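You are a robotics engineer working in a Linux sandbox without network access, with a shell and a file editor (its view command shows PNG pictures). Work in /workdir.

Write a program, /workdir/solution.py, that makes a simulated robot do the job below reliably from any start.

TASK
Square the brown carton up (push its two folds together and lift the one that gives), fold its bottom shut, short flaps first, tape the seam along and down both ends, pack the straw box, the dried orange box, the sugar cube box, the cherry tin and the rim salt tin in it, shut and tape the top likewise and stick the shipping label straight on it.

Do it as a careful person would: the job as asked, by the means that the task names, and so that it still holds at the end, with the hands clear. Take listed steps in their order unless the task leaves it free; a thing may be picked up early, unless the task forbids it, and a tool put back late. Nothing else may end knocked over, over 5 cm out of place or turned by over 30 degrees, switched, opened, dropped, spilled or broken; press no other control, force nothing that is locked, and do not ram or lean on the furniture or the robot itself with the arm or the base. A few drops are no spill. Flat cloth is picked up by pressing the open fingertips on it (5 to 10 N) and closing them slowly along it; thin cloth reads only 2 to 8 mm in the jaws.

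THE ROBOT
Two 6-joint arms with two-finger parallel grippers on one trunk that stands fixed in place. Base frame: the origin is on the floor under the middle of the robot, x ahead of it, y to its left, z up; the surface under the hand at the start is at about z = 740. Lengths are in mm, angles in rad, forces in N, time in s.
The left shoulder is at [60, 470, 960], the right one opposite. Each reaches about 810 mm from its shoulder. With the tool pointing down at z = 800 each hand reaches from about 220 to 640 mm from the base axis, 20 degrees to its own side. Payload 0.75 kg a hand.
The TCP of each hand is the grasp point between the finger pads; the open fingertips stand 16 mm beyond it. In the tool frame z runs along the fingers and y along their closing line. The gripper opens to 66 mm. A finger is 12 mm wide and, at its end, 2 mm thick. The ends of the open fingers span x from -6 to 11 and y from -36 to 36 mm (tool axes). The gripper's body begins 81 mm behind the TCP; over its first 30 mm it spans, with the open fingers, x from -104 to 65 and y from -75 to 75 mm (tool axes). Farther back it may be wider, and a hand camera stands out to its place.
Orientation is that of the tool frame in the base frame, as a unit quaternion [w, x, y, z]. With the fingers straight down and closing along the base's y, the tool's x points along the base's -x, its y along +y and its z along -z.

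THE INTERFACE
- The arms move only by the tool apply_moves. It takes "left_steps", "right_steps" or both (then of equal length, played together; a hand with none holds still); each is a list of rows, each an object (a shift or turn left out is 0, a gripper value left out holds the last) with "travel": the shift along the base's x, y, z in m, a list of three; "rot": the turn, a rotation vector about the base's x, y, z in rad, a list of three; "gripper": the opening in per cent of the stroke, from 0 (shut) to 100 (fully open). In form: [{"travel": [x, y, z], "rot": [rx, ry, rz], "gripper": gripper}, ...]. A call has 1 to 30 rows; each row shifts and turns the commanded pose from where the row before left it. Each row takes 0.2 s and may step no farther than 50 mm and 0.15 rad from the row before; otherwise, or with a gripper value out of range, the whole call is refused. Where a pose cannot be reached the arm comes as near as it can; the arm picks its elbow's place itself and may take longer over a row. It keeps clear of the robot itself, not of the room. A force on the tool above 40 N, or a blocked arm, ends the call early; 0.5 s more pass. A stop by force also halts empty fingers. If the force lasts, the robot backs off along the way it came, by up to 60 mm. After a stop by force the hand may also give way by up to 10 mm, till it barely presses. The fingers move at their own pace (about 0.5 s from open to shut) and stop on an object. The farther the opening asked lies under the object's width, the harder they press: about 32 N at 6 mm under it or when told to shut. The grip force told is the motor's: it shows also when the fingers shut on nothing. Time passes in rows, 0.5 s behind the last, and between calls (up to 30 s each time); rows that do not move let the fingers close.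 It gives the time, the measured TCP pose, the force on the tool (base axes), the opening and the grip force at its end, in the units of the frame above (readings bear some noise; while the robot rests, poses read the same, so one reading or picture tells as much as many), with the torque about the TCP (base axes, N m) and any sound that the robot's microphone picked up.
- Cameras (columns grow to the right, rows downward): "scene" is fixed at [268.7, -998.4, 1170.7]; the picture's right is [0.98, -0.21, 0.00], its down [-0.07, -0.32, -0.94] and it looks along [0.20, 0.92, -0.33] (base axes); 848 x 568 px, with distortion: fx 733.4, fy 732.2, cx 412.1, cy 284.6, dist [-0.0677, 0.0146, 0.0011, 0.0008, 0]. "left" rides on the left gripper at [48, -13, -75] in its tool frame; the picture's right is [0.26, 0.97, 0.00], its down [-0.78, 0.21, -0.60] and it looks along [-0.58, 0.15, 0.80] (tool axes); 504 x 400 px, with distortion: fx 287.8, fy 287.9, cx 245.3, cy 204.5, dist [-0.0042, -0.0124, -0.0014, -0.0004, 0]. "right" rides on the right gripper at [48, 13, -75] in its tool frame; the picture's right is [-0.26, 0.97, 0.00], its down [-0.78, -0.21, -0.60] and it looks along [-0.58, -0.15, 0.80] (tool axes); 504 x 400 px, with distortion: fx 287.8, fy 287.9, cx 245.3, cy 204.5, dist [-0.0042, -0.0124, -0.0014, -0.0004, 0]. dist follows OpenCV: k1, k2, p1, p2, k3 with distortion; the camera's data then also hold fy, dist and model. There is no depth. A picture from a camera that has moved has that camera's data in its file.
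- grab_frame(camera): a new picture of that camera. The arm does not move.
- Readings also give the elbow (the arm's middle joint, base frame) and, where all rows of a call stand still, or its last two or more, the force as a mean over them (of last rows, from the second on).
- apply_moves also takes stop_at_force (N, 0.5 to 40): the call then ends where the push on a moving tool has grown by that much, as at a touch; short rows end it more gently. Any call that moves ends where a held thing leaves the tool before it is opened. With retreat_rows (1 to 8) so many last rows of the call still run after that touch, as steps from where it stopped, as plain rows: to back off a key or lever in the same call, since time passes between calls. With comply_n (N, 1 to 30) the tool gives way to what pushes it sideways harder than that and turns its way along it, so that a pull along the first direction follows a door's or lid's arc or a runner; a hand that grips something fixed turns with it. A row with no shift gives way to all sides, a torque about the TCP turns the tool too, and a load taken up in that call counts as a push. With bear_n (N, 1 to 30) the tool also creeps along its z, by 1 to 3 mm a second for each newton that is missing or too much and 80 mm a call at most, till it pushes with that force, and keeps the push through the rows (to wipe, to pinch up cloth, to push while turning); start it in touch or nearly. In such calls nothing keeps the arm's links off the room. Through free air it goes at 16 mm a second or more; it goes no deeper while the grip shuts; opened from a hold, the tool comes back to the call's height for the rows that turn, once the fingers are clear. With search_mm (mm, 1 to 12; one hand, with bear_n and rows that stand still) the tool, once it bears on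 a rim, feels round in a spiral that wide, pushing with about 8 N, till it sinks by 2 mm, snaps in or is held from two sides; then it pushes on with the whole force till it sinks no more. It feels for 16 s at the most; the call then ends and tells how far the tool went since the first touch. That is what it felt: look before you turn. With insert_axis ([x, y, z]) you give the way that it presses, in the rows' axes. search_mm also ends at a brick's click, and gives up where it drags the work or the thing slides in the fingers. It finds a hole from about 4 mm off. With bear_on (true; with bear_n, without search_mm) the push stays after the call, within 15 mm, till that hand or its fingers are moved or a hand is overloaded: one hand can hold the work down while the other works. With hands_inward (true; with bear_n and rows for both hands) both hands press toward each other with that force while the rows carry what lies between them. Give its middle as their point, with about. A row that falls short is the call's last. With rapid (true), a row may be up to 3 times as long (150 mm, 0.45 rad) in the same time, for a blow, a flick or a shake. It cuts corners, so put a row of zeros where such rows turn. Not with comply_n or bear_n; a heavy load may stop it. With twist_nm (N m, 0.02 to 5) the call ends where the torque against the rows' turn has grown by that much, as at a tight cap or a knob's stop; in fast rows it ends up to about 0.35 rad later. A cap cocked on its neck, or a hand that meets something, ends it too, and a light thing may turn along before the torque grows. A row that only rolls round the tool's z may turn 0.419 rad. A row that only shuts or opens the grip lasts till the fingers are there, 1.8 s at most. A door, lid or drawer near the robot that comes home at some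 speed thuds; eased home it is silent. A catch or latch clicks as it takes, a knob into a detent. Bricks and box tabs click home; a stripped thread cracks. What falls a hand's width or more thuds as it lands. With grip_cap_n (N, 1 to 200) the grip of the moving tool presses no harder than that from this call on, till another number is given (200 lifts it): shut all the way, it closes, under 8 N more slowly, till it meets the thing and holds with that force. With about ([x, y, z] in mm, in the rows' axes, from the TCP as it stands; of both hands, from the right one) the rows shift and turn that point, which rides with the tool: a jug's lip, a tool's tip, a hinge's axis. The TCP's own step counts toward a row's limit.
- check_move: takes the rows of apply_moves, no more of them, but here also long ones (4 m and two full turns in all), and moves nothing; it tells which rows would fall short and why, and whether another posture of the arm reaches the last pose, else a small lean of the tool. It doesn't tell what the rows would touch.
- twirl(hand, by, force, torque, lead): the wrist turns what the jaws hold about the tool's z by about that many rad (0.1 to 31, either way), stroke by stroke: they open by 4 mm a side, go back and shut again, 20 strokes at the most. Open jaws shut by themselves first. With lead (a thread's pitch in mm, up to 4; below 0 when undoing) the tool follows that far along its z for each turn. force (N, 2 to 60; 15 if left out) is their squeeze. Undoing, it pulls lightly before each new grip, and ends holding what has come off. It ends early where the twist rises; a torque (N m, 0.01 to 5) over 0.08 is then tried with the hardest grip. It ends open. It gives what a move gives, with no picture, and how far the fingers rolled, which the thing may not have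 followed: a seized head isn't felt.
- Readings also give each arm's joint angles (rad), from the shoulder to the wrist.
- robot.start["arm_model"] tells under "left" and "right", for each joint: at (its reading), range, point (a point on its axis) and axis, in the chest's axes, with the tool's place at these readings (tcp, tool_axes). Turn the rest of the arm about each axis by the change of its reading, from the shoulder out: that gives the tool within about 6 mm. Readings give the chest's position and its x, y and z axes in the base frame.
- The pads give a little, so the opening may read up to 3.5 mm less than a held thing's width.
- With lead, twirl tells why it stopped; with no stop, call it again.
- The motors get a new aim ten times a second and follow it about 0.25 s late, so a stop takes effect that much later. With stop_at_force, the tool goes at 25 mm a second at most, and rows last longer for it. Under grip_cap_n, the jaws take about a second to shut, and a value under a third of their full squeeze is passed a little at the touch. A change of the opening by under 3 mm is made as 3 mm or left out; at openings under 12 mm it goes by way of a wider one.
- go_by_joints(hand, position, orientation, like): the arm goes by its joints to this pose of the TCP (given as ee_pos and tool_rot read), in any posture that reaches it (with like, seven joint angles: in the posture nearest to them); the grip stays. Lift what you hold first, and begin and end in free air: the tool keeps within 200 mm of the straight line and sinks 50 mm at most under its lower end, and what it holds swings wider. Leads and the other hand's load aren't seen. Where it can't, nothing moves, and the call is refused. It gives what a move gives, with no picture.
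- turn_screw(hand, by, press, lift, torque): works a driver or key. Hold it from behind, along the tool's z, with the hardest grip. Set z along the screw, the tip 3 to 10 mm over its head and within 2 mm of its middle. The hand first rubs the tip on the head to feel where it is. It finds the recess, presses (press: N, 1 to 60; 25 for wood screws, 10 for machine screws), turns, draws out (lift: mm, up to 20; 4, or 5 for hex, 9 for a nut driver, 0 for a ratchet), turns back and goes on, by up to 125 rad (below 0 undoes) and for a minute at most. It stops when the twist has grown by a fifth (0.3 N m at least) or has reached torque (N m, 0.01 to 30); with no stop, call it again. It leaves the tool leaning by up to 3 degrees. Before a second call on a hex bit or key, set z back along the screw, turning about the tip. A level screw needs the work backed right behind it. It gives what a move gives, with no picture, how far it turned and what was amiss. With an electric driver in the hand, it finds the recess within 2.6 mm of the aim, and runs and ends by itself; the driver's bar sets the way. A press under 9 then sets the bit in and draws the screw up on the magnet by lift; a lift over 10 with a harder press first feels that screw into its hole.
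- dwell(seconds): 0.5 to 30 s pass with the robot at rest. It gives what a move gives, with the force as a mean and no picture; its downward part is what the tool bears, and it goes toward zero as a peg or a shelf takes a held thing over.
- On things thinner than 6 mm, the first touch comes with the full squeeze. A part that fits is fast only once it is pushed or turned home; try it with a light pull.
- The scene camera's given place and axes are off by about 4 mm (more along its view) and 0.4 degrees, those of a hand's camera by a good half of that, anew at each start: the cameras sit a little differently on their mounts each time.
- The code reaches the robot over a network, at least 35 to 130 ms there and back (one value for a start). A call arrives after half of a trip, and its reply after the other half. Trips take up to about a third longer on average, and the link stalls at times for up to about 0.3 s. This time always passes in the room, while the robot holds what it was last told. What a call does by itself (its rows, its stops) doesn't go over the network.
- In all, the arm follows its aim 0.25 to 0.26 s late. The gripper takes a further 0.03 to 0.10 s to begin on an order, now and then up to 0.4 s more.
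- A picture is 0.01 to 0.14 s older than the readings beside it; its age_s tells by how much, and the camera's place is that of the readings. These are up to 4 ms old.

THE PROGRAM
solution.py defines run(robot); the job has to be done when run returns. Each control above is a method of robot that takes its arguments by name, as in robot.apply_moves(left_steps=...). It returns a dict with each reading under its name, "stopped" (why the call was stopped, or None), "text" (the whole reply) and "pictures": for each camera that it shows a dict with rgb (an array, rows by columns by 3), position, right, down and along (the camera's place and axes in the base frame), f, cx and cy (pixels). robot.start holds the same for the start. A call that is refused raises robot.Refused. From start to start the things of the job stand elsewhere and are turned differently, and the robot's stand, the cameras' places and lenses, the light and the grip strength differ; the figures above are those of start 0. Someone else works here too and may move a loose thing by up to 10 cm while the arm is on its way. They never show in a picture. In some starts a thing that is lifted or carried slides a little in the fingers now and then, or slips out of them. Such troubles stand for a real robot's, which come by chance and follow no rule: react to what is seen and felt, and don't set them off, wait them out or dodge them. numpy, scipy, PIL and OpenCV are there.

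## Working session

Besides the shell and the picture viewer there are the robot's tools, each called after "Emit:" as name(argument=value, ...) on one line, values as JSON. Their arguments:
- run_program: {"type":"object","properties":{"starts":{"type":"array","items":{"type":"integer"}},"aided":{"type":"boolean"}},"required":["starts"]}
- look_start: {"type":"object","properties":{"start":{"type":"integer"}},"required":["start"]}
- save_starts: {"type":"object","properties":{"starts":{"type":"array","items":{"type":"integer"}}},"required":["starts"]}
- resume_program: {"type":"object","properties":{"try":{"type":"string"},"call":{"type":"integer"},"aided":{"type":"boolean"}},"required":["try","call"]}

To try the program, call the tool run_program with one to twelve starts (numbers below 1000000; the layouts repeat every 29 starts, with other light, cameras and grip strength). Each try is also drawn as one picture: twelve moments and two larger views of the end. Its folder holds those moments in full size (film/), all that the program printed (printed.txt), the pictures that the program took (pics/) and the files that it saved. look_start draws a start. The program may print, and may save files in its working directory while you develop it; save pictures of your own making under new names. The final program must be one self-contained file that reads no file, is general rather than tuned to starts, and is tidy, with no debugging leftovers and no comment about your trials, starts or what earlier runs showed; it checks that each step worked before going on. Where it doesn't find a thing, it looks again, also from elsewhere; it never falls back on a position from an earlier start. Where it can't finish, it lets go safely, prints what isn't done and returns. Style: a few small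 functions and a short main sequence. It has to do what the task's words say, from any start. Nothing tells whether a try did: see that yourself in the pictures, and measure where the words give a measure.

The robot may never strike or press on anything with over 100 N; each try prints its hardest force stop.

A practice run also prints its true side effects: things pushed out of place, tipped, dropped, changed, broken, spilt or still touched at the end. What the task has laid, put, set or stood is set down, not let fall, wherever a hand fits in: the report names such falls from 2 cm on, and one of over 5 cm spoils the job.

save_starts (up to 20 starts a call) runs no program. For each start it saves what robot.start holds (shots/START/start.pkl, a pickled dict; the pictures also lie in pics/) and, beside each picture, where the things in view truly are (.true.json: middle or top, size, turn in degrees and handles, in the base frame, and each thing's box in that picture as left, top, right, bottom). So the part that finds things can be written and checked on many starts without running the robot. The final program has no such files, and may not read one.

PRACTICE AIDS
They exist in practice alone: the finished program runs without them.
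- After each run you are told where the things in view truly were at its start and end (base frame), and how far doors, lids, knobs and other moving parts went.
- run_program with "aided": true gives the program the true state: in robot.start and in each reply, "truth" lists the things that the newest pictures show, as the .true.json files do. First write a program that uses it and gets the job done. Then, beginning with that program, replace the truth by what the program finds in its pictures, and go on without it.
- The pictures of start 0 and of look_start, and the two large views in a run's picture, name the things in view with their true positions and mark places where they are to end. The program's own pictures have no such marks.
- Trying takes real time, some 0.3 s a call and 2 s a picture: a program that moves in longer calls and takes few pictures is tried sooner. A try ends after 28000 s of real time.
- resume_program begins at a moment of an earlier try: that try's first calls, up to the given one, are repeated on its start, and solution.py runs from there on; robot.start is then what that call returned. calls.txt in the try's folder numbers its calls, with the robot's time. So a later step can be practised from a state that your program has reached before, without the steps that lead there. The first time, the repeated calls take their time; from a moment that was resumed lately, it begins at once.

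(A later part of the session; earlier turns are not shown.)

```bash
cd /workdir; cat > sheet.py <<'E'
import sys,pickle,cv2,numpy as np
ims=[]
for i in range(20,29):
    s=pickle.load(open(f'shots/{i}/start.pkl','rb'))
    im=s['pictures']['scene']['rgb'][:,:,::-1]
    im=cv2.resize(im,None,fx=.6,fy=.6,interpolation=cv2.INTER_AREA).copy()
    cv2.putText(im,str(i),(5,20),0,.7,(0,255,255),2)
    ims.append(im)
cv2.imwrite('v/sheet.png',np.vstack([np.hstack(ims[r*3:r*3+3]) for r in range(3)]))
E
python3 sheet.py; python3 - <<'E'
import json,pickle
for i in range(29):
    d={}
    for c in ['scene','left','right']:
        for t in json.load(open(f'/workdir/shots/{i}/pics/000_{c}.true.json'))['things']:
            d[t['name']]=t
    s=pickle.load(open(f'/workdir/shots/{i}/start.pkl','rb'))
    if i>=20: print(i, ' | '.join(f"{n.split()[0][:5]} {d[n]['centre'][0]:.0f},{d[n]['centre'][1]:.0f} y{d[n]['yaw']:.0f}" for n in d if 'size' in d[n] and 'centre' in d[n]))
for i in range(29):
    s=pickle.load(open(f'/workdir/shots/{i}/start.pkl','rb'))
    print(i,s['left_ee_pos'],s['right_ee_pos'],s['pictures']['scene']['position'],s['pictures']['scene']['f'],s['pictures']['left']['f'],s['pictures']['right']['f'])
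E
```

```text
20 straw 332,392 y-63 | dried 469,246 y-124 | sugar 604,300 y-103 | cherr 592,426 y17 | rim 630,192 y78 | shipp 565,-505 y-90
21 brown 404,54 y-90 | straw 319,462 y-79 | dried 388,313 y-78 | sugar 501,246 y-27 | cherr 443,514 y111 | rim 536,415 y68 | shipp 502,-482 y-116
22 brown 384,65 y-91 | straw 290,330 y101 | dried 400,282 y-82 | sugar 592,18 y6 | cherr 464,395 y-110 | rim 341,496 y-61 | shipp 553,-491 y-85 | groov 295,-803 y-90 | pink 380,-760 y-90 | mirro 425,-760 y-90 | blue 470,-760 y-90 | pane 425,-760 y-90 | label 579,-489 y-85
23 brown 419,48 y-80 | straw 474,445 y-177 | dried 308,374 y-112 | sugar 508,307 y-135 | cherr 602,395 y83 | rim 401,307 y169 | shipp 407,-463 y-108
24 brown 393,115 y-87 | straw 299,346 y110 | dried 446,407 y95 | sugar 438,298 y8 | cherr 335,516 y77 | rim 480,502 y-155 | shipp 411,-461 y-61
25 brown 413,125 y-75 | straw 312,435 y-122 | dried 461,357 y-136 | sugar 615,323 y-10 | cherr 451,519 y-59 | rim 593,458 y82 | shipp 557,-450 y-81
26 brown 405,15 y-104 | straw 358,253 y58 | dried 547,423 y72 | sugar 471,248 y136 | cherr 355,371 y2 | rim 643,206 y165 | shipp 538,-546 y-57
27 brown 425,85 y-90 | straw 311,427 y-56 | dried 594,313 y64 | sugar 599,57 y78 | cherr 308,265 y136 | rim 459,450 y-50 | shipp 515,-455 y-90 | groov 295,-803 y-90 | pink 380,-760 y-90 | mirro 425,-760 y-90 | blue 470,-760 y-90 | pane 425,-760 y-90
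28 brown 375,71 y-83 | straw 310,404 y-107 | dried 596,451 y-164 | sugar 529,264 y-141 | cherr 415,268 y74 | rim 482,357 y39 | shipp 496,-475 y-118
0 [361.1, 212.4, 991.1] [283.8, -59.8, 1055.9] [ 268.7 -998.4 1170.7] 733.4 287.8 287.8
1 [356.3, 291.1, 1017.5] [289.1, 18.4, 996.9] [ 259.4 -890.7 1160.6] 733.4 287.8 287.8
2 [450.9, 353.2, 1017.4] [287.7, -35.9, 1036.8] [ 222.3 -893.4 1307.2] 681.6 287.8 287.8
3 [399.1, 374.0, 1058.9] [350.0, -49.2, 980.8] [  36.8 -929.3 1095.6] 733.3 287.8 287.8
4 [409.5, 299.3, 1023.2] [343.7, -85.3, 1020.7] [ 276.4 -983.1 1282.2] 694.6 287.8 287.8
5 [322.5, 366.0, 993.4] [286.6, 38.0, 950.5] [  47.9 -877.7 1309.9] 663.7 287.8 287.8
6 [334.4, 116.3, 1034.0] [370.9, -192.9, 1014.4] [  23.7  766.7 1219.6] 733.4 287.8 287.8
7 [384.0, 431.8, 976.7] [289.1, 7.9, 951.5] [-294.2 -705.6 1264.6] 600.5 287.8 287.8
8 [345.6, 343.6, 1082.7] [289.3, 5.7, 951.0] [ -92.3 1260.1 1132.4] 733.4 287.8 287.8
9 [369.5, 421.9, 1083.7] [288.0, 24.0, 950.4] [-149.7  869.7 1151.2] 733.4 287.8 287.8
10 [362.5, 281.7, 977.1] [288.9, -21.9, 1046.5] [ 158.   904.4 1105.3] 675.0 287.8 287.8
11 [424.5, 326.0, 1066.8] [345.0, -79.5, 1016.6] [  379.3 -1106.4  1098.2] 733.4 287.8 287.8
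12 [353.7, 223.4, 1067.7] [344.7, -80.2, 982.9] [ 136.6  784.  1290.5] 733.4 287.8 287.8
13 [336.6, 249.2, 1079.0] [287.4, -41.1, 1082.5] [ 158.7  824.6 1278.8] 668.1 287.8 287.8
14 [418.8, 333.3, 984.4] [347.4, -67.4, 1007.4] [ 305.6  902.7 1142.5] 676.9 287.8 287.8
15 [370.5, 260.9, 1064.2] [285.3, -53.0, 1030.8] [ -56.  -822.3 1297.4] 626.2 287.8 287.8
16 [453.7, 383.9, 1009.1] [288.2, 21.3, 952.2] [-106.1 1242.1 1348.4] 733.4 287.8 287.8
17 [391.8, 366.0, 1071.2] [352.2, -33.0, 991.0] [ 243.8 1362.6 1334.9] 733.4 287.8 287.8
18 [411.2, 308.1, 1002.4] [279.7, -77.2, 1075.2] [  37.6  872.2 1082.5] 733.4 287.8 287.8
19 [314.9, 160.9, 1059.0] [334.2, -117.0, 1041.3] [  -83.1 -1690.5  1411.3] 733.4 287.8 287.8
20 [271.4, 766.3, 1039.5] [345.9, -76.3, 1005.6] [ 253.7 -987.5 1167.6] 733.4 287.8 287.8
21 [338.7, 316.6, 1061.4] [288.7, -28.5, 1063.7] [   46.5 -1293.6  1332.9] 733.4 287.8 287.8
22 [374.5, 304.7, 1049.7] [384.2, -632.2, 1002.6] [   41.4 -1031.2  1095.6] 713.9 287.8 287.8
23 [340.6, 355.3, 1008.8] [350.9, -49.1, 1028.4] [ -73.2 1176.  1225.9] 733.4 287.8 287.8
24 [401.8, 402.3, 1013.1] [289.6, 8.7, 951.5] [ 134.3 -935.6 1204.8] 733.4 287.8 287.8
25 [324.1, 372.9, 993.8] [288.8, 11.4, 951.6] [  90.3 -902.9 1308.9] 706.2 287.8 287.8
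26 [338.1, 246.8, 1068.8] [346.6, -69.5, 992.1] [ -58.  1187.  1270.7] 733.4 287.8 287.8
27 [444.5, 369.0, 989.4] [386.6, -631.1, 1045.8] [  190.2 -1084.3  1094.8] 733.4 287.8 287.8
28 [307.8, 325.6, 1035.7] [289.4, 2.0, 996.2] [ 326.1  944.7 1277.6] 714.2 287.8 287.8
```

View /workdir/v/sheet.png

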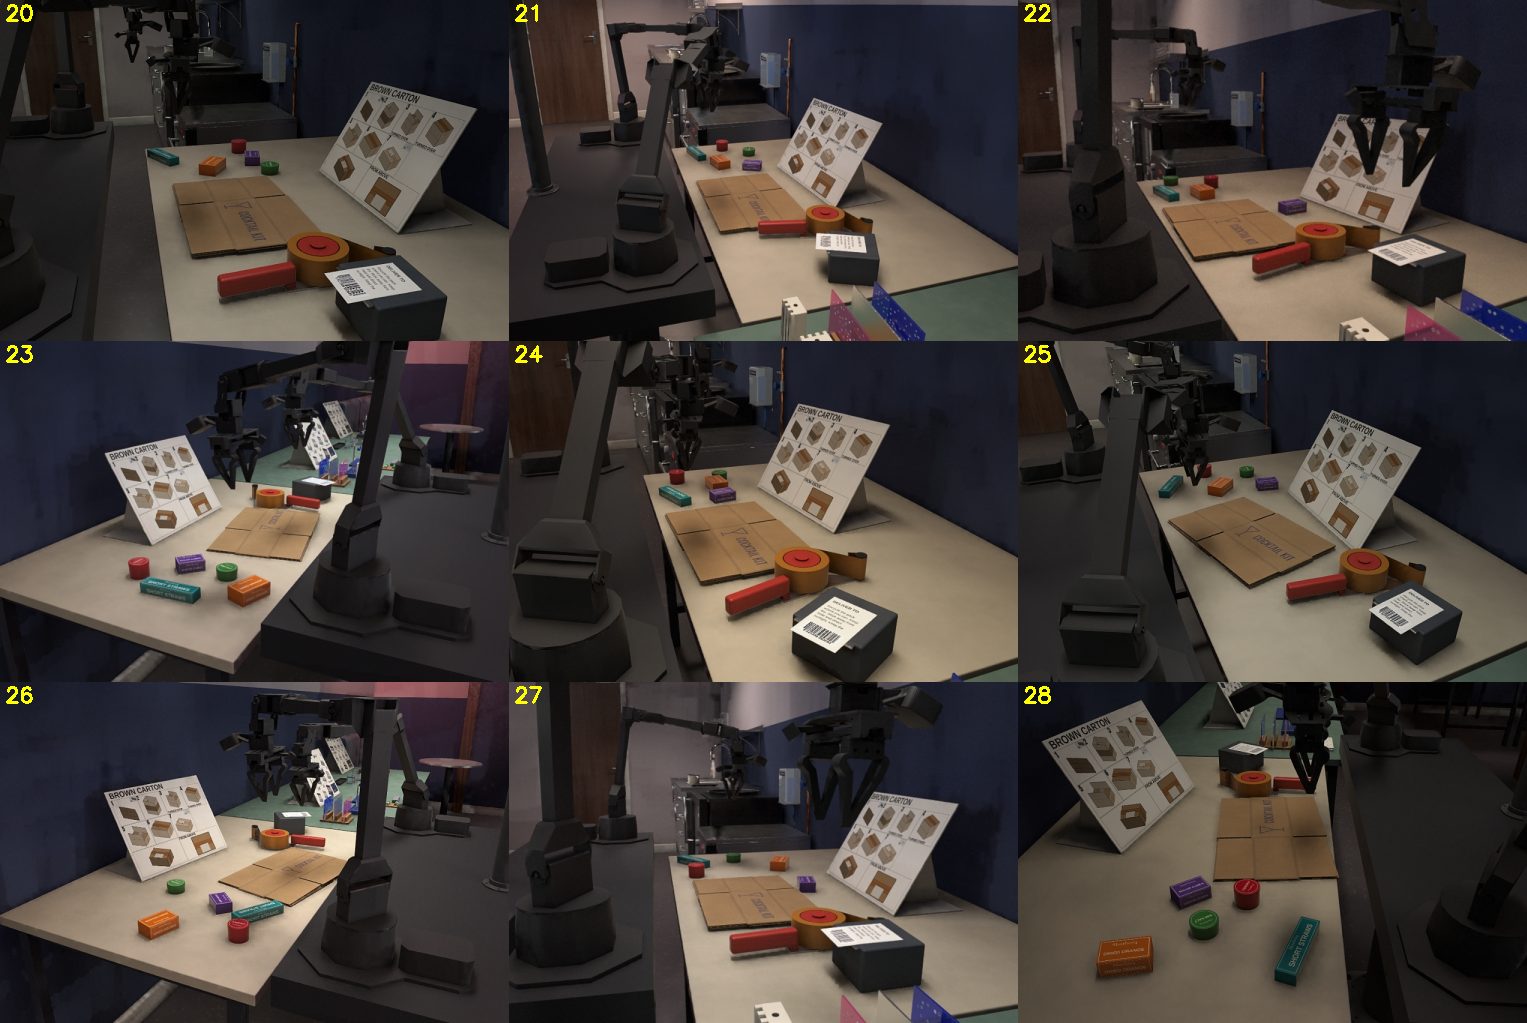

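```bash
cd /workdir
cat > solution.py <<'E'
import numpy as np, os, json
from scipy.spatial.transform import Rotation as Rot
def R_of(q): return Rot.from_quat([q[1],q[2],q[3],q[0]]).as_matrix()
def show(r,h):
    print(r['time_s'],h,r[h+'_ee_pos'],r[h+'_tool_rot'],r[h+'_force'],r[h+'_grip_width'],r['stopped'],list(r['pictures'].keys()) if 'pictures' in r else None)
def run(robot):
    print(os.getcwd(), os.listdir('.'), __file__)
    print([a for a in dir(robot) if not a.startswith('_')])
    s=robot.start
    print(s.keys())
    z={'travel':[0,0,0]}
    for i in range(3):
        r=robot.apply_moves(right_steps=[z]); show(r,'right')
    print(r['text'])
    print(r.keys())
    for i in range(4):
        r=robot.apply_moves(right_steps=[{'travel':[0,-0.05,0]}]); show(r,'right')
    for i in range(4):
        r=robot.apply_moves(right_steps=[{'travel':[0.002,0,0]}]); show(r,'right')
    for i in range(4):
        r=robot.apply_moves(right_steps=[{'travel':[0,0,0.002]}]); show(r,'right')
    for i in range(4):
        r=robot.apply_moves(right_steps=[{'travel':[0,0,-0.002]}]); show(r,'right')
    r=robot.apply_moves(right_steps=[{'travel':[0.04,-0.02,-0.03]}]*5); show(r,'right')
    r=robot.grab_frame(camera='right'); print(r['text']); print(r.keys()); print(r.get('truth'))
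    r=robot.apply_moves(right_steps=[{'travel':[0.02,0,0],'rot':[0,0.1,0]}]*5); show(r,'right')
    r=robot.grab_frame(camera='right')
    r=robot.check_move(right_steps=[{'travel':[0.4,0,0]}]); print(r['text'])
    r=robot.dwell(seconds=1); print(r['text'])
E
```

```text
(no output)
```

Emit:
run_program(starts=[0], aided=true)

```text
start 0: the program crashed; ended at 16 s after 20 calls; force stops 0; side effects: none; picture: runs/004_start0/film.png
truly, at the start (base frame, mm): brown carton middle [475.0, 35.0, 742.0], turned -90.0 degrees; straw box middle [310.0, 156.0, 753.0], turned -89.0 degrees; brown carton inside top [430.0, 35.0, 828.0], turned -90.0 degrees; dried orange box middle [402.0, 339.0, 757.0], turned -90.0 degrees; sugar cube box middle [507.0, 465.0, 755.0], turned -127.0 degrees; cherry tin middle [587.0, 300.0, 760.0], turned 159.0 degrees; rim salt tin middle [646.0, 207.0, 754.0], turned -94.0 degrees; shipping label middle [565.0, -505.0, 815.0], turned -90.0 degrees; brown carton left bottom flap middle [385.0, 70.0, 749.0], turned to 0.0 degrees (shut 90.0, open 0.0); brown carton left wall middle [475.0, 70.0, 749.0], turned to 2.0 degrees (shut 90.0, open 0.0); brown carton front bottom flap middle [381.0, 35.0, 742.0], turned to 0.0 degrees (shut 90.0, open 0.0); brown carton back bottom flap middle [381.0, -135.0, 752.0], turned to 0.0 degrees (shut 90.0, open 0.0); brown carton right bottom flap middle [385.0, -170.0, 745.0], turned to -0.0 degrees (shut 90.0, open 0.0); brown carton left top flap middle [565.0, 70.0, 749.0], turned to 0.0 degrees (shut 90.0, open 0.0); brown carton back wall middle [475.0, -135.0, 752.0], turned to 178.0 degrees (shut 90.0, open 0.0); brown carton front top flap middle [569.0,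 35.0, 742.0], turned to 0.0 degrees (shut 90.0, open 0.0)
truly, at the end (base frame, mm): brown carton middle [475.0, 35.0, 742.0], turned -90.0 degrees; straw box middle [310.0, 156.0, 753.0], turned -89.0 degrees; brown carton inside top [430.0, 35.0, 828.0], turned -90.0 degrees; dried orange box middle [402.0, 339.0, 757.0], turned -90.0 degrees; sugar cube box middle [507.0, 465.0, 755.0], turned -127.0 degrees; cherry tin middle [587.0, 300.0, 760.0], turned 159.0 degrees; rim salt tin middle [646.0, 207.0, 754.0], turned -94.0 degrees; shipping label middle [565.0, -505.0, 815.0], turned -90.0 degrees; brown carton left bottom flap middle [385.0, 70.0, 749.0], turned to 0.0 degrees (shut 90.0, open 0.0); brown carton left wall middle [475.0, 70.0, 749.0], turned to 2.0 degrees (shut 90.0, open 0.0); brown carton front bottom flap middle [381.0, 35.0, 742.0], turned to 0.0 degrees (shut 90.0, open 0.0); brown carton right bottom flap middle [385.0, -170.0, 745.0], turned to -0.0 degrees (shut 90.0, open 0.0); brown carton back bottom flap middle [381.0, -135.0, 752.0], turned to 0.0 degrees (shut 90.0, open 0.0); brown carton left top flap middle [565.0, 70.0, 749.0], turned to 0.0 degrees (shut 90.0, open 0.0); brown carton right wall middle [475.0, -170.0, 745.0], turned to 2.0 degrees (shut 90.0, open 0.0); brown carton back wall middle [475.0, -135.0, 752.0], turned to 178.0 degrees (shut 90.0, open 0.0)
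truly, parts that move: brown carton left bottom flap turns from 90 (shut) to 0 (open) degrees: 0 at the start, 0 to 0 on the way, 0 at the end; brown carton left wall turns from 90 (shut) to 0 (open) degrees: 2 at the start, 2 to 2 on the way, 2 at the end; brown carton front bottom flap turns from 90 (shut) to 0 (open) degrees: 0 at the start, 0 to 0 on the way, 0 at the end; brown carton back bottom flap turns from 90 (shut) to 0 (open) degrees: 0 at the start, 0 to 0 on the way, 0 at the end; brown carton right bottom flap turns from 90 (shut) to 0 (open) degrees: -0 at the start, -0 to -0 on the way, -0 at the end; brown carton left top flap turns from 90 (shut) to 0 (open) degrees: 0 at the start, 0 to 0 on the way, 0 at the end; brown carton back wall turns from 90 (shut) to 0 (open) degrees: 178 at the start, 178 to 178 on the way, 178 at the end; brown carton front top flap turns from 90 (shut) to 0 (open) degrees: 0 at the start, 0 to 0 on the way, 0 at the end
left_mean force', 'left_wrist_torque', 'left_grip_width', 'left_gripper_force', 'left_joint angles', 'left_elbow', 'right_ee_pos', 'right_tool_rot', 'right_force', 'right_mean force', 'right_wrist_torque', 'right_grip_width', 'right_gripper_force', 'right_joint angles', 'right_elbow', "right joints allow a turn about the tool's z of", 'chest position', 'chest axes', 'truth', 'pictures'])
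3.2 right [285.8, -105.3, 1050.3] [-0.007, -0.001, 1.0, -0.011] [5.8, 9.9, 4.6] 65.9 None []
4.0 right [286.4, -155.1, 1053.2] [-0.007, -0.001, 1.0, -0.009] [6.2, 8.4, 3.9] 65.9 None []
4.8 right [287.4, -206.2, 1055.9] [-0.007, -0.001, 1.0, -0.007] [5.7, 8.1, 3.5] 65.9 None []
5.6 right [286.3, -256.9, 1058.2] [-0.006, -0.001, 1.0, -0.004] [5.5, 5.6, 3.1] 65.9 None []
6.5 right [286.6, -258.8, 1057.6] [-0.008, -0.001, 1.0, -0.006] [5.1, 3.9, 1.9] 65.9 None []
7.3 right [287.4, -259.9, 1057.6] [-0.008, 0.0, 1.0, -0.006] [1.7, 2.0, 0.8] 65.9 None []
8.2 right [288.3, -260.7, 1057.9] [-0.008, 0.0, 1.0, -0.005] [-0.1, 1.2, -0.7] 65.9 None []
9.0 right [288.9, -261.4, 1057.9] [-0.007, 0.0, 1.0, -0.005] [-3.7, -2.0, -4.6] 65.9 None []
9.8 right [289.8, -260.9, 1059.4] [-0.006, 0.0, 1.0, -0.004] [-4.0, -2.3, -5.9] 65.9 None []
10.6 right [290.1, -260.7, 1061.8] [-0.005, 0.0, 1.0, -0.004] [-4.1, -2.6, -4.3] 65.9 None []
11.4 right [290.3, -260.6, 1063.8] [-0.005, 0.0, 1.0, -0.004] [-3.8, -4.1, -5.9] 65.9 None []
12.2 right [290.3, -260.5, 1065.7] [-0.005, 0.0, 1.0, -0.004] [-4.4, -3.2, -5.2] 65.9 None []
13.0 right [290.4, -260.5, 1066.0] [-0.004, 0.0, 1.0, -0.003] [-1.8, -1.7, -1.6] 65.9 None []
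13.8 right [290.9, -259.9, 1066.1] [-0.003, 0.0, 1.0, -0.002] [1.1, 0.8, 2.0] 65.9 None []
14.6 right [291.4, -260.0, 1064.6] [-0.003, 0.0, 1.0, -0.001] [2.7, 3.8, 5.4] 65.9 None []
15.4 right [291.7, -259.6, 1063.3] [-0.002, 0.0, 1.0, 0.0] [2.3, 1.9, 4.2] 65.9 None []
Traceback (most recent call last):
  File "solution.py", line 24, in run
    r=robot.apply_moves(right_steps=[{'travel':[0.04,-0.02,-0.03]}]*5); show(r,'right')
Refused: row 1 steps farther than a row can; nothing moved
```

```bash
cd /workdir; ls runs/004_start0; head -c 3500 runs/004_start0/printed.txt; echo; head -8 runs/004_start0/calls.txt
```

```text
calls.txt
film
film.png
pics
printed.txt
solution.py
/workdir/runs/004_start0 ['.link', 'solution.py', 'printed.txt', 'pics'] solution.py
['Refused', 'start']
dict_keys(['stopped', 'text', 'time_s', 'left_ee_pos', 'left_tool_rot', 'left_force', 'left_wrist_torque', 'left_grip_width', 'left_gripper_force', 'left_joint angles', 'left_elbow', 'right_ee_pos', 'right_tool_rot', 'right_force', 'right_wrist_torque', 'right_grip_width', 'right_gripper_force', 'right_joint angles', 'right_elbow', 'chest position', 'chest axes', 'truth', 'pictures', 'arm_model'])
0.8 right [284.0, -59.5, 1055.4] [-0.004, 0.0, 1.0, -0.006] [4.7, 8.9, 5.4] 65.9 None []
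1.6 right [284.0, -59.6, 1055.1] [-0.004, 0.0, 1.0, -0.006] [3.6, 8.0, 4.5] 65.9 None []
2.4 right [284.0, -59.7, 1055.0] [-0.004, 0.0, 1.0, -0.006] [4.6, 6.8, 4.7] 65.9 None []
time_s: 2.4
left_ee_pos: [361.1, 212.3, 991.1]
left_tool_rot: [-0.002, 0.0, 1.0, 0.003]
left_force: [-0.8, 0.9, 0.7]
left_mean force: [-0.58, 0.3, -0.05]
left_wrist_torque: [0.01, 0.03, -0.02]
left_grip_width: 65.9
left_gripper_force: 0.0
left_joint angles: [0.709, 0.148, 0.0, 1.614, -0.002, 1.388, 0.709]
left_elbow: [138.0, 402.9, 1248.1]
right_ee_pos: [284.0, -59.7, 1055.0]
right_tool_rot: [-0.004, 0.0, 1.0, -0.006]
right_force: [4.6, 6.8, 4.7]
right_mean force: [4.18, 7.22, 4.15]
right_wrist_torque: [-0.19, 0.09, 0.03]
right_grip_width: 65.9
right_gripper_force: 0.0
right_joint angles: [1.072, 0.407, 0.0, 1.021, 0.0, 1.728, 1.07]
right_elbow: [142.9, -318.1, 1212.0]
right joints allow a turn about the tool's z of: [1.92, -4.014]
chest position: [-0.1, -0.0, 960.0]
chest axes: [[1.0, 0.0, 0.0], [0.0, 1.0, 0.0], [0.0, 0.0, 1.0]]
dict_keys(['stopped', 'text', 'time_s', 'left_ee_pos', 'left_tool_rot', 'left_force', 'left_mean force', 'left_wrist_torque', 'left_grip_width', 'left_gripper_force', 'left_joint angles', 'left_elbow', 'right_ee_pos', 'right_tool_rot', 'right_force', 'right_mean force', 'right_wrist_torque', 'right_grip_width', 'right_gripper_force', 'right_joint angles', 'right_elbow', "right joints allow a turn about the tool's z of", 'chest position', 'chest axes', 'truth', 'pictures'])
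3.2 right [285.8, -105.3, 1050.3] [-0.007, -0.001, 1.0, -0.011] [5.8, 9.9, 4.6] 65.9 None []
4.0 right [286.4, -155.1, 1053.2] [-0.007, -0.001, 1.0, -0.009] [6.2, 8.4, 3.9] 65.9 None []
4.8 right [287.4, -206.2, 1055.9] [-0.007, -0.001, 1.0, -0.007] [5.7, 8.1, 3.5] 65.9 None []
5.6 right [286.3, -256.9, 1058.2] [-0.006, -0.001, 1.0, -0.004] [5.5, 5.6, 3.1] 65.9 None []
6.5 right [286.6, -258.8, 1057.6] [-0.008, -0.001, 1.0, -0.006] [5.1, 3.9, 1.9] 65.9 None []
7.3 right [287.4, -259.9, 1057.6] [-0.008, 0.0, 1.0, -0.006] [1.7, 2.0, 0.8] 65.9 None []
8.2 right [288.3, -260.7, 1057.9] [-0.008, 0.0, 1.0, -0.005] [-0.1, 1.2, -0.7] 65.9 None []
9.0 right [288.9, -261.4, 1057.9] [-0.007, 0.0, 1.0, -0.005] [-3.7, -2.0, -4.6] 65.9 None []
9.8 right [289.8, -260.9, 1059.4] [-0.006, 0.0, 1.0, -0.004] [-4.0, -2.3, -5.9] 65.9 None []
10.6 right [290.1, -260.7, 1061.8] [-0.005, 0.0, 1.0, -0.004] [-4.1, -2.6, -4.3] 65.9 None []
11.4 right [290.3, -260.6, 1063.8] [-0.005, 0.0, 1.0, -0.004] [-3.8, -4.1, -5.9] 65.9 None []
12.2 right [290.3, -260.5, 1065.7] [-0.005, 0.0, 1.0, -0.004] [-4.4, -3.2, -5.2] 65.9 None []
13.0 right [290.4, -260.5, 1066.0] [-0.004, 0.0, 1.0, -0.003] [-1.8, -1.7, -1.6] 65.9 None []
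13.8 right [290.9, -259.9, 1066.1] [-0.003, 0.0, 1.0, -0.002] [1.1, 0.8, 2.0] 65.9 None []
14.6 right [291.4, -260.0, 1064.6] [-0.003, 0.0, 1.0, -0.001] [2.7, 3.8, 5.4] 65.9 None []
15.4 right [291
1 0.8 s apply_moves
2 1.6 s apply_moves
3 2.4 s apply_moves
4 3.2 s apply_moves
5 4.0 s apply_moves
6 4.8 s apply_moves
7 5.6 s apply_moves
8 6.5 s apply_moves
```

```bash
cd /workdir; cat > lib.py <<'E'
import numpy as np, os, json, pickle, cv2
from scipy.spatial.transform import Rotation as Rot
from scipy.spatial.transform import Slerp
A=np.array
X,Y,Z=np.eye(3)
SIDE={'left':1,'right':-1}
TABLE=740.
def rot(v): return Rot.from_rotvec(v).as_matrix()
def Rx(d): return rot(X*np.radians(d))
def Ry(d): return rot(Y*np.radians(d))
def Rz(d): return rot(Z*np.radians(d))
def rv(R): return Rot.from_matrix(R).as_rotvec()
def unit(v): v=A(v,float); return v/np.linalg.norm(v)
DOWN=Ry(180)
def R_of(q): return Rot.from_quat([q[1],q[2],q[3],q[0]]).as_matrix()
def q_of(R): q=Rot.from_matrix(R).as_quat(); return [q[3],q[0],q[1],q[2]]
def frame(z,x=None,y=None):
    z=unit(z)
    if x is not None:
        x=A(x,float); x=unit(x-z*(x@z)); y=np.cross(z,x)
    else:
        y=A(y,float); y=unit(y-z*(y@z)); x=np.cross(y,z)
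    return np.column_stack([x,y,z])
UP,FORE,HAND,OFF=305.94,300.,199.7,0.1974
LO=A([-3.054,-1.815,0.035,-3.054,-1.833,-3.054]); HI=A([3.054,1.222,3.107,3.054,2.199,3.054])
def shoulder(h): return A([60.,470.*SIDE[h],960.])
def fk(h,q):
    s=SIDE[h]; B=rot(-s*q[0]*Z)
    el=shoulder(h)+B@rot(Y*(q[1]+OFF))@(Z*UP)
    F=B@rot(Y*(q[1]+q[2])); w=el+F[:,2]*FORE
    R=F@rot(-s*q[3]*Z)@rot(Y*q[4])@rot(-s*q[5]*Z)
    return w+R[:,2]*HAND,R,el,w
def ik(h,p,R,flip=False):
    s=SIDE[h]; w=A(p)-R[:,2]*HAND-shoulder(h); d=np.linalg.norm(w)
    if d>UP+FORE-1e-6: return None
    psi=np.arctan2(w[1],w[0]); el=np.arctan2(np.hypot(w[0],w[1]),w[2])
    a=el-np.arccos((UP**2+d*d-FORE**2)/(2*UP*d)); f=el+np.arccos((FORE**2+d*d-UP**2)/(2*FORE*d))
    M=(rot(psi*Z)@rot(f*Y)).T@R
    b=np.arccos(np.clip(M[2,2],-1,1)); al=np.arctan2(M[1,2],M[0,2]); c=np.arctan2(M[2,1],-M[2,0])
    if flip: b=-b; al=al-np.pi*np.sign(al); c=c-np.pi*np.sign(c)
    return A([-s*psi,a-OFF,f-a+OFF,-s*al,b,-s*c])
def look(h,eye,at,up=None):
    """tool pose that puts the camera at eye looking at 'at'; up = direction for the picture's down"""
    C=CAM_R[h]; z=unit(A(at,float)-eye)
    W=frame(z,y=up)
    R=W@C.T
    return A(eye,float)-R@CAM_P[h],R
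CAM_P={'left':A([48,-13,-75.]),'right':A([48,13,-75.])}
CAM_R={'left':frame([-.577,.154,.802],x=[.257,.966,0]),'right':frame([-.577,-.154,.802],x=[-.257,.966,0])}
class Bot:
    def __init__(s,robot,state=None):
        s.robot=robot; s.r=robot.start; s.n=0; s.truth={}; s.verbose=True; s.npic=0
        s.cmd={h:s.pose(h) for h in SIDE}
        s.note(s.r)
        if state:
            try_,n=state
            d=pickle.load(open(f'/workdir/runs/{try_}/state.pkl','rb'))
            s.cmd=d[n]; s.n=n; s.log={k:v for k,v in d.items() if k<=n}
        else: s.log={}
    def note(s,r):
        for t in r.get('truth') or []:
            if isinstance(t,dict): s.truth[t['name']]=t
    def call(s,name,**k):
        r=getattr(s.robot,name)(**k); s.n+=1
        if 'left_ee_pos' in r: s.r=r
        s.note(r); return r
    def save(s):
        s.log[s.n]=dict(s.cmd); pickle.dump(s.log,open('state.pkl','wb'))
    def pose(s,h): return A(s.r[h+'_ee_pos'],float),R_of(s.r[h+'_tool_rot'])
    def q(s,h): return np.delete(A(s.r[h+'_joint angles']),2)
    def show(s,h,tag=''):
        p,R=s.pose(h); c,C=s.cmd[h]; r=s.r
        print(f"#{s.n} {tag} {h[0]} p{np.round(p).astype(int)} e{np.round(p-c,1)} er{np.round(np.degrees(rv(R@C.T)),1)} F{r[h+'_force']} w{r[h+'_grip_width']} q{np.round(s.q(h),2)} {r['stopped'] or ''}")
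    def path(s,ways,step=30,turn=.12,grip=None,tag='',**opt):
        """ways: {hand:[(p,R),...]} equal lengths"""
        rows={h:[] for h in ways}; cur={h:s.cmd[h] for h in ways}; poses={h:[] for h in ways}
        for i in range(len(next(iter(ways.values())))):
            tg={}
            for h in ways:
                p,R=ways[h][i][:2]
                tg[h]=(cur[h][0] if p is None else A(p,float),cur[h][1] if R is None else R)
            n=max(max(1,int(np.ceil(max(np.linalg.norm(tg[h][0]-cur[h][0])/step,np.linalg.norm(rv(tg[h][1]@cur[h][1].T))/turn)-1e-9))) for h in ways)
            for h in ways:
                d=(tg[h][0]-cur[h][0])/n; w=rv(tg[h][1]@cur[h][1].T)/n
                for k in range(n):
                    row={'travel':(d/1000).tolist(),'rot':w.tolist()}
                    if grip and h in grip: row['gripper']=float(np.clip(grip[h]/66*100,0,100))
                    rows[h].append(row); poses[h].append((cur[h][0]+d*(k+1),rot(w*(k+1))@cur[h][1]))
                cur[h]=tg[h]
        N=len(rows[h])
        for a in range(0,N,30):
            r=s.call('apply_moves',**{h+'_steps':rows[h][a:a+30] for h in ways},**opt)
            for h in ways: s.cmd[h]=poses[h][min(a+30,N)-1]
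            if r['stopped']:
                for h in ways: s.cmd[h]=s.pose(h)
            s.save()
            extra=[l for l in r['text'].split('\n') if not l.startswith(('left_','right_','time_s','chest','left joints','right joints'))]
            if extra and s.verbose: print('   >>',extra)
            if r['stopped']: break
        if s.verbose:
            for h in ways: s.show(h,tag)
        return r
    def go(s,h,p=None,R=None,grip=None,**k): return s.path({h:[(p,R)]},grip=None if grip is None else {h:grip},**k)
    def by(s,h,d,**k): return s.go(h,s.cmd[h][0]+A(d,float),**k)
    def grip(s,h,w,**k): return s.go(h,grip=w,**k)
    def pic(s,cam,name=None):
        r=s.call('grab_frame',camera=cam); s.save(); p=r['pictures'][cam]
        s.npic+=1
        name=name or f'{s.n:03d}'
        cv2.imwrite(f'p_{name}_{cam}.png',p['rgb'][:,:,::-1])
        pickle.dump(dict(pic=p,truth=r.get('truth'),r={k:v for k,v in s.r.items() if k not in('pictures','truth')}),open(f'p_{name}_{cam}.pkl','wb'))
        return p
    def angles(s):
        print('   ',{k.replace('brown carton ',''):v['now'] for k,v in s.truth.items() if 'now' in v})
E
cat > mont.py <<'E'
import sys,glob,cv2,numpy as np,os
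# mont.py run pattern cols scale
run=sorted(glob.glob(f'/workdir/runs/{sys.argv[1]}*'))[-1] if sys.argv[1]!='last' else sorted(glob.glob('/workdir/runs/*'),key=os.path.getmtime)[-1]
fs=sorted(sum([glob.glob(f'{run}/{p}') for p in sys.argv[2].split(',')],[])); cols=int(sys.argv[3]); H=int(sys.argv[4])
ims=[]
for f in fs:
    im=cv2.imread(f); s=H/im.shape[0]
    im=cv2.resize(im,None,fx=s,fy=s,interpolation=cv2.INTER_CUBIC if s>1 else cv2.INTER_AREA)
    im=np.clip(255*(im/255.)**.75,0,255).astype(np.uint8)
    cv2.putText(im,os.path.basename(f)[:-4],(5,18),0,.6,(0,255,255),2); ims.append(im)
W=max(i.shape[1] for i in ims)
ims=[np.pad(i,((0,H-i.shape[0]),(0,W-i.shape[1]),(0,0))) for i in ims]
while len(ims)%cols: ims.append(ims[0]*0)
cv2.imwrite('/workdir/v/m.png',np.vstack([np.hstack(ims[i:i+cols]) for i in range(0,len(ims),cols)])); print(run,len(fs))
E
cat > solution.py <<'E'
import sys; sys.path.insert(0,'/workdir')
from lib import *
def run(robot):
    b=Bot(robot)
    h='right'
    def v(eye,at,up):
        p,R=look(h,A(eye,float),at,up); print(np.round(p),ik(h,p,R)); b.go(h,p,R); b.pic(h)
    v([400,-330,1080],[520,-350,760],[1,0,0])
    v([560,-360,930],[630,-345,770],[1,0,0])
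    v([560,-230,880],[640,-330,770],[1,-1,0])
    v([520,-330,860],[640,-330,770],[1,0,0])
    v([560,-440,930],[640,-340,770],[1,1,0])
    v([400,-500,950],[560,-500,810],[1,0,0])
    v([400,-330,1080],[520,-350,760],[1,0,0])
    v([480,-130,1050],[760,-100,850],[1,0,1])
    print(b.truth.get('red tape gun'),b.truth.get('label printer'),list(b.truth))
E
python3 -c "
from lib import *
print(fk('left',[0.70878, 0.1487, 1.61373, -0.00175, 1.38754, 0.70791])[:2])
p,R,_,_=fk('right',[1.07146, 0.40701, 1.01788, 0.3, 1.73189, 1.07006]);print(p,ik('right',p,R))
h='right'
for eye,at,up in [([400,-330,1080],[520,-350,760],[1,0,0]),([560,-360,930],[630,-345,770],[1,0,0]),([560,-230,880],[640,-330,770],[1,-1,0]),([520,-330,860],[640,-330,770],[1,0,0]),([560,-440,930],[640,-340,770],[1,1,0]),([400,-500,950],[560,-500,810],[1,0,0]),([480,-130,1050],[760,-100,850],[1,0,1])]:
    p,R=look(h,A(eye,float),at,up); print(np.round(p),np.round(R[:,2],2),ik(h,p,R))
"
```

```text
(array([361.32031512, 212.09771818, 990.96706284]), array([[-0.99998554,  0.0012138 , -0.00523941],
       [ 0.00117838,  0.99997646,  0.00675891],
       [ 0.00524749,  0.00675264, -0.99996343]]))
[ 232.17351131  -32.69069646 1064.3889738 ] [1.07146 0.40701 1.01788 0.3     1.73189 1.07006]
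[ 427. -336.  994.] [-0.28 -0.06 -0.96] [0.3334936  0.31464559 1.39307789 0.03521501 1.72021929 0.08232409]
[ 591. -352.  846.] [-0.23  0.09 -0.97] [ 0.17077397  1.01543992  0.64734488  0.12984702  1.68956435 -0.09850758]
[ 600. -281.  818.] [ 0.06 -0.24 -0.97] [ 0.42094979  0.99471049  0.78336191 -0.24839096  1.41015421  0.97792617]
[ 589. -330.  802.] [ 0.28  0.   -0.96] [ 0.28763679  0.69374876  1.43411484 -0.1187848   0.74110766  0.10395885]
[ 592. -399.  857.] [-0.04  0.08 -1.  ] [ 0.10042625  0.77694778  1.05074563  0.08979267  1.34756454 -0.96532515]
[ 464. -500.  887.] [ 0.21  0.   -0.98] [-0.08329586  0.175615    1.96772518  0.02524046  0.7872483  -0.35956432]
[ 550. -122.  994.] [ 0.3   0.08 -0.95] [ 0.65793175  0.73570063  0.69622664 -0.12449724  1.41702836  0.34588036]
```

```bash
cd /workdir; sed -i 's/\[560,-230,880\]/[560,-230,900]/; s/\[520,-330,860\]/[540,-300,905]/' solution.py
```

```text
(no output)
```

Emit:
run_program(starts=[0], aided=true)

```text
start 0: the program ran to its end; ended at 19 s after 16 calls; force stops 0; side effects: none; picture: runs/005_start0/film.png
truly, at the start (base frame, mm): brown carton middle [475.0, 35.0, 742.0], turned -90.0 degrees; straw box middle [310.0, 156.0, 753.0], turned -89.0 degrees; brown carton inside top [430.0, 35.0, 828.0], turned -90.0 degrees; dried orange box middle [402.0, 339.0, 757.0], turned -90.0 degrees; sugar cube box middle [507.0, 465.0, 755.0], turned -127.0 degrees; cherry tin middle [587.0, 300.0, 760.0], turned 159.0 degrees; rim salt tin middle [646.0, 207.0, 754.0], turned -94.0 degrees; shipping label middle [565.0, -505.0, 815.0], turned -90.0 degrees; brown carton left bottom flap middle [385.0, 70.0, 749.0], turned to 0.0 degrees (shut 90.0, open 0.0); brown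 carton left wall middle [475.0, 70.0, 749.0], turned to 2.0 degrees (shut 90.0, open 0.0); brown carton front bottom flap middle [381.0, 35.0, 742.0], turned to 0.0 degrees (shut 90.0, open 0.0); brown carton back bottom flap middle [381.0, -135.0, 752.0], turned to 0.0 degrees (shut 90.0, open 0.0); brown carton right bottom flap middle [385.0, -170.0, 745.0], turned to -0.0 degrees (shut 90.0, open 0.0); brown carton left top flap middle [565.0, 70.0, 749.0], turned to 0.0 degrees (shut 90.0, open 0.0); brown carton back wall middle [475.0, -135.0, 752.0], turned to 178.0 degrees (shut 90.0, open 0.0); brown carton front top flap middle [569.0, 35.0, 742.0], turned to 0.0 degrees (shut 90.0, open 0.0)
truly, at the end (base frame, mm): brown carton middle [475.0, 35.0, 742.0], turned -90.0 degrees; straw box middle [310.0, 156.0, 753.0], turned -89.0 degrees; brown carton inside top [430.0, 35.0, 828.0], turned -90.0 degrees; dried orange box middle [402.0, 339.0, 757.0], turned -90.0 degrees; sugar cube box middle [507.0, 465.0, 755.0], turned -127.0 degrees; cherry tin middle [587.0, 300.0, 760.0], turned 159.0 degrees; rim salt tin middle [646.0, 207.0, 754.0], turned -94.0 degrees; shipping label middle [565.0, -505.0, 815.0], turned -90.0 degrees; brown carton back top flap middle [569.0, -135.0, 752.0], turned to 0.0 degrees (shut 90.0, open 0.0); brown carton back wall middle [475.0, -135.0, 752.0], turned to 178.0 degrees (shut 90.0, open 0.0); brown carton right wall middle [475.0, -170.0, 745.0], turned to 2.0 degrees (shut 90.0, open 0.0); brown carton left bottom flap middle [385.0, 70.0, 749.0], turned to 0.0 degrees (shut 90.0, open 0.0); brown carton back bottom flap middle [381.0, -135.0, 752.0], turned to 0.0 degrees (shut 90.0, open 0.0); brown carton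 front top flap middle [569.0, 35.0, 742.0], turned to 0.0 degrees (shut 90.0, open 0.0); brown carton right bottom flap middle [385.0, -170.0, 745.0], turned to -0.0 degrees (shut 90.0, open 0.0); brown carton left wall middle [475.0, 70.0, 749.0], turned to 2.0 degrees (shut 90.0, open 0.0)
truly, parts that move: brown carton left bottom flap turns from 90 (shut) to 0 (open) degrees: 0 at the start, 0 to 0 on the way, 0 at the end; brown carton left wall turns from 90 (shut) to 0 (open) degrees: 2 at the start, 2 to 2 on the way, 2 at the end; brown carton front bottom flap turns from 90 (shut) to 0 (open) degrees: 0 at the start, 0 to 0 on the way, 0 at the end; brown carton back bottom flap turns from 90 (shut) to 0 (open) degrees: 0 at the start, 0 to 0 on the way, 0 at the end; brown carton right bottom flap turns from 90 (shut) to 0 (open) degrees: -0 at the start, -0 to -0 on the way, -0 at the end; brown carton left top flap turns from 90 (shut) to 0 (open) degrees: 0 at the start, 0 to 0 on the way, 0 at the end; brown carton back wall turns from 90 (shut) to 0 (open) degrees: 178 at the start, 178 to 178 on the way, 178 at the end; brown carton front top flap turns from 90 (shut) to 0 (open) degrees: 0 at the start, 0 to 0 on the way, 0 at the end
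[ 427. -336.  994.] [0.3334936  0.31464559 1.39307789 0.03521501 1.72021929 0.08232409]
#1  r p[ 423 -335  998] e[-3.5  0.1  3.9] er[ 1.2  0.5 -0.2] F[-10.5, -2.7, -3.7] w65.9 q[0.33 0.3  1.4  0.06 1.73 0.08] 
[ 591. -352.  846.] [ 0.17077397  1.01543992  0.64734488  0.12984702  1.68956435 -0.09850758]
#3  r p[ 587 -352  848] e[-4.4 -0.1  2.1] er[ 0.9  0.7 -0.5] F[-20.6, -2.9, -0.8] w65.9 q[ 0.17  1.    0.68  0.15  1.69 -0.1 ] 
[ 597. -277.  833.] [ 0.40181079  0.98272519  0.74567609 -0.16350647  1.46517089  0.94123031]
#5  r p[ 592 -281  832] e[-4.3 -3.8 -0.4] er[0.5 0.4 0.5] F[-16.3, -7.2, -0.7] w65.9 q[ 0.39  0.95  0.81 -0.15  1.44  0.93] 
[ 589. -317.  831.] [ 0.35438744  0.91719277  0.88460324 -0.20148802  1.4327861   0.13274665]
#7  r p[ 583 -317  815] e[ -6.1  -0.8 -16.5] er[ 0.6  2.4 -0.2] F[18.0, 7.6, -2.7] w65.9 q[ 0.35  0.94  0.89 -0.18  1.44  0.12] 
[ 592. -399.  857.] [ 0.10042625  0.77694778  1.05074563  0.08979267  1.34756454 -0.96532515]
#9  r p[ 585 -400  841] e[ -7.7  -1.6 -15.8] er[ 0.8  3.7 -0.2] F[-4.4, -0.1, -3.6] w65.9 q[ 0.09  0.82  1.03  0.11  1.39 -0.97] 
[ 464. -500.  887.] [-0.08329586  0.175615    1.96772518  0.02524046  0.7872483  -0.35956432]
#11  r p[ 462 -500  883] e[-2.4 -0.3 -4.4] er[1.8 1.9 0.9] F[9.5, 0.1, -1.6] w65.9 q[-0.1   0.2   1.95  0.07  0.82 -0.42] 
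[ 427. -336.  994.] [0.3334936  0.31464559 1.39307789 0.03521501 1.72021929 0.08232409]
#13  r p[ 426 -340  998] e[-1.4 -4.   3.6] er[ 1.1  0.2 -0.4] F[-10.2, -3.0, -4.2] w65.9 q[0.32 0.3  1.4  0.05 1.73 0.07] 
[ 550. -122.  994.] [ 0.65793175  0.73570063  0.69622664 -0.12449724  1.41702836  0.34588036]
#15  r p[ 547 -127  994] e[-3.1 -4.4  0. ] er[0.7 1.1 0.4] F[-14.1, -11.4, -4.1] w65.9 q[ 0.65  0.72  0.73 -0.1   1.41  0.33] 
{'name': 'red tape gun', 'centre': [514.0, -363.0, 769.0], 'size': [307.0, 125.0, 58.0], 'yaw': 5.0, 'tilt': 0, 'foot_top_z': [740.0, 798.0], 'handles': [[422.0, -388.0, 769.0]]} None ['brown carton', 'straw box', 'brown carton inside', 'dried orange box', 'sugar cube box', 'cherry tin', 'rim salt tin', 'shipping label', 'brown carton left bottom flap', 'brown carton left wall', 'brown carton front bottom flap', 'brown carton back bottom flap', 'brown carton right bottom flap', 'brown carton left top flap', 'brown carton back wall', 'brown carton front top flap', 'red tape gun', 'brown carton right wall', 'label feeder', 'brown carton right top flap', 'brown carton back top flap']
```

```bash
cd /workdir; python3 mont.py last 'p_*.png' 3 520
```

```text
/workdir/runs/005_start0 8
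```

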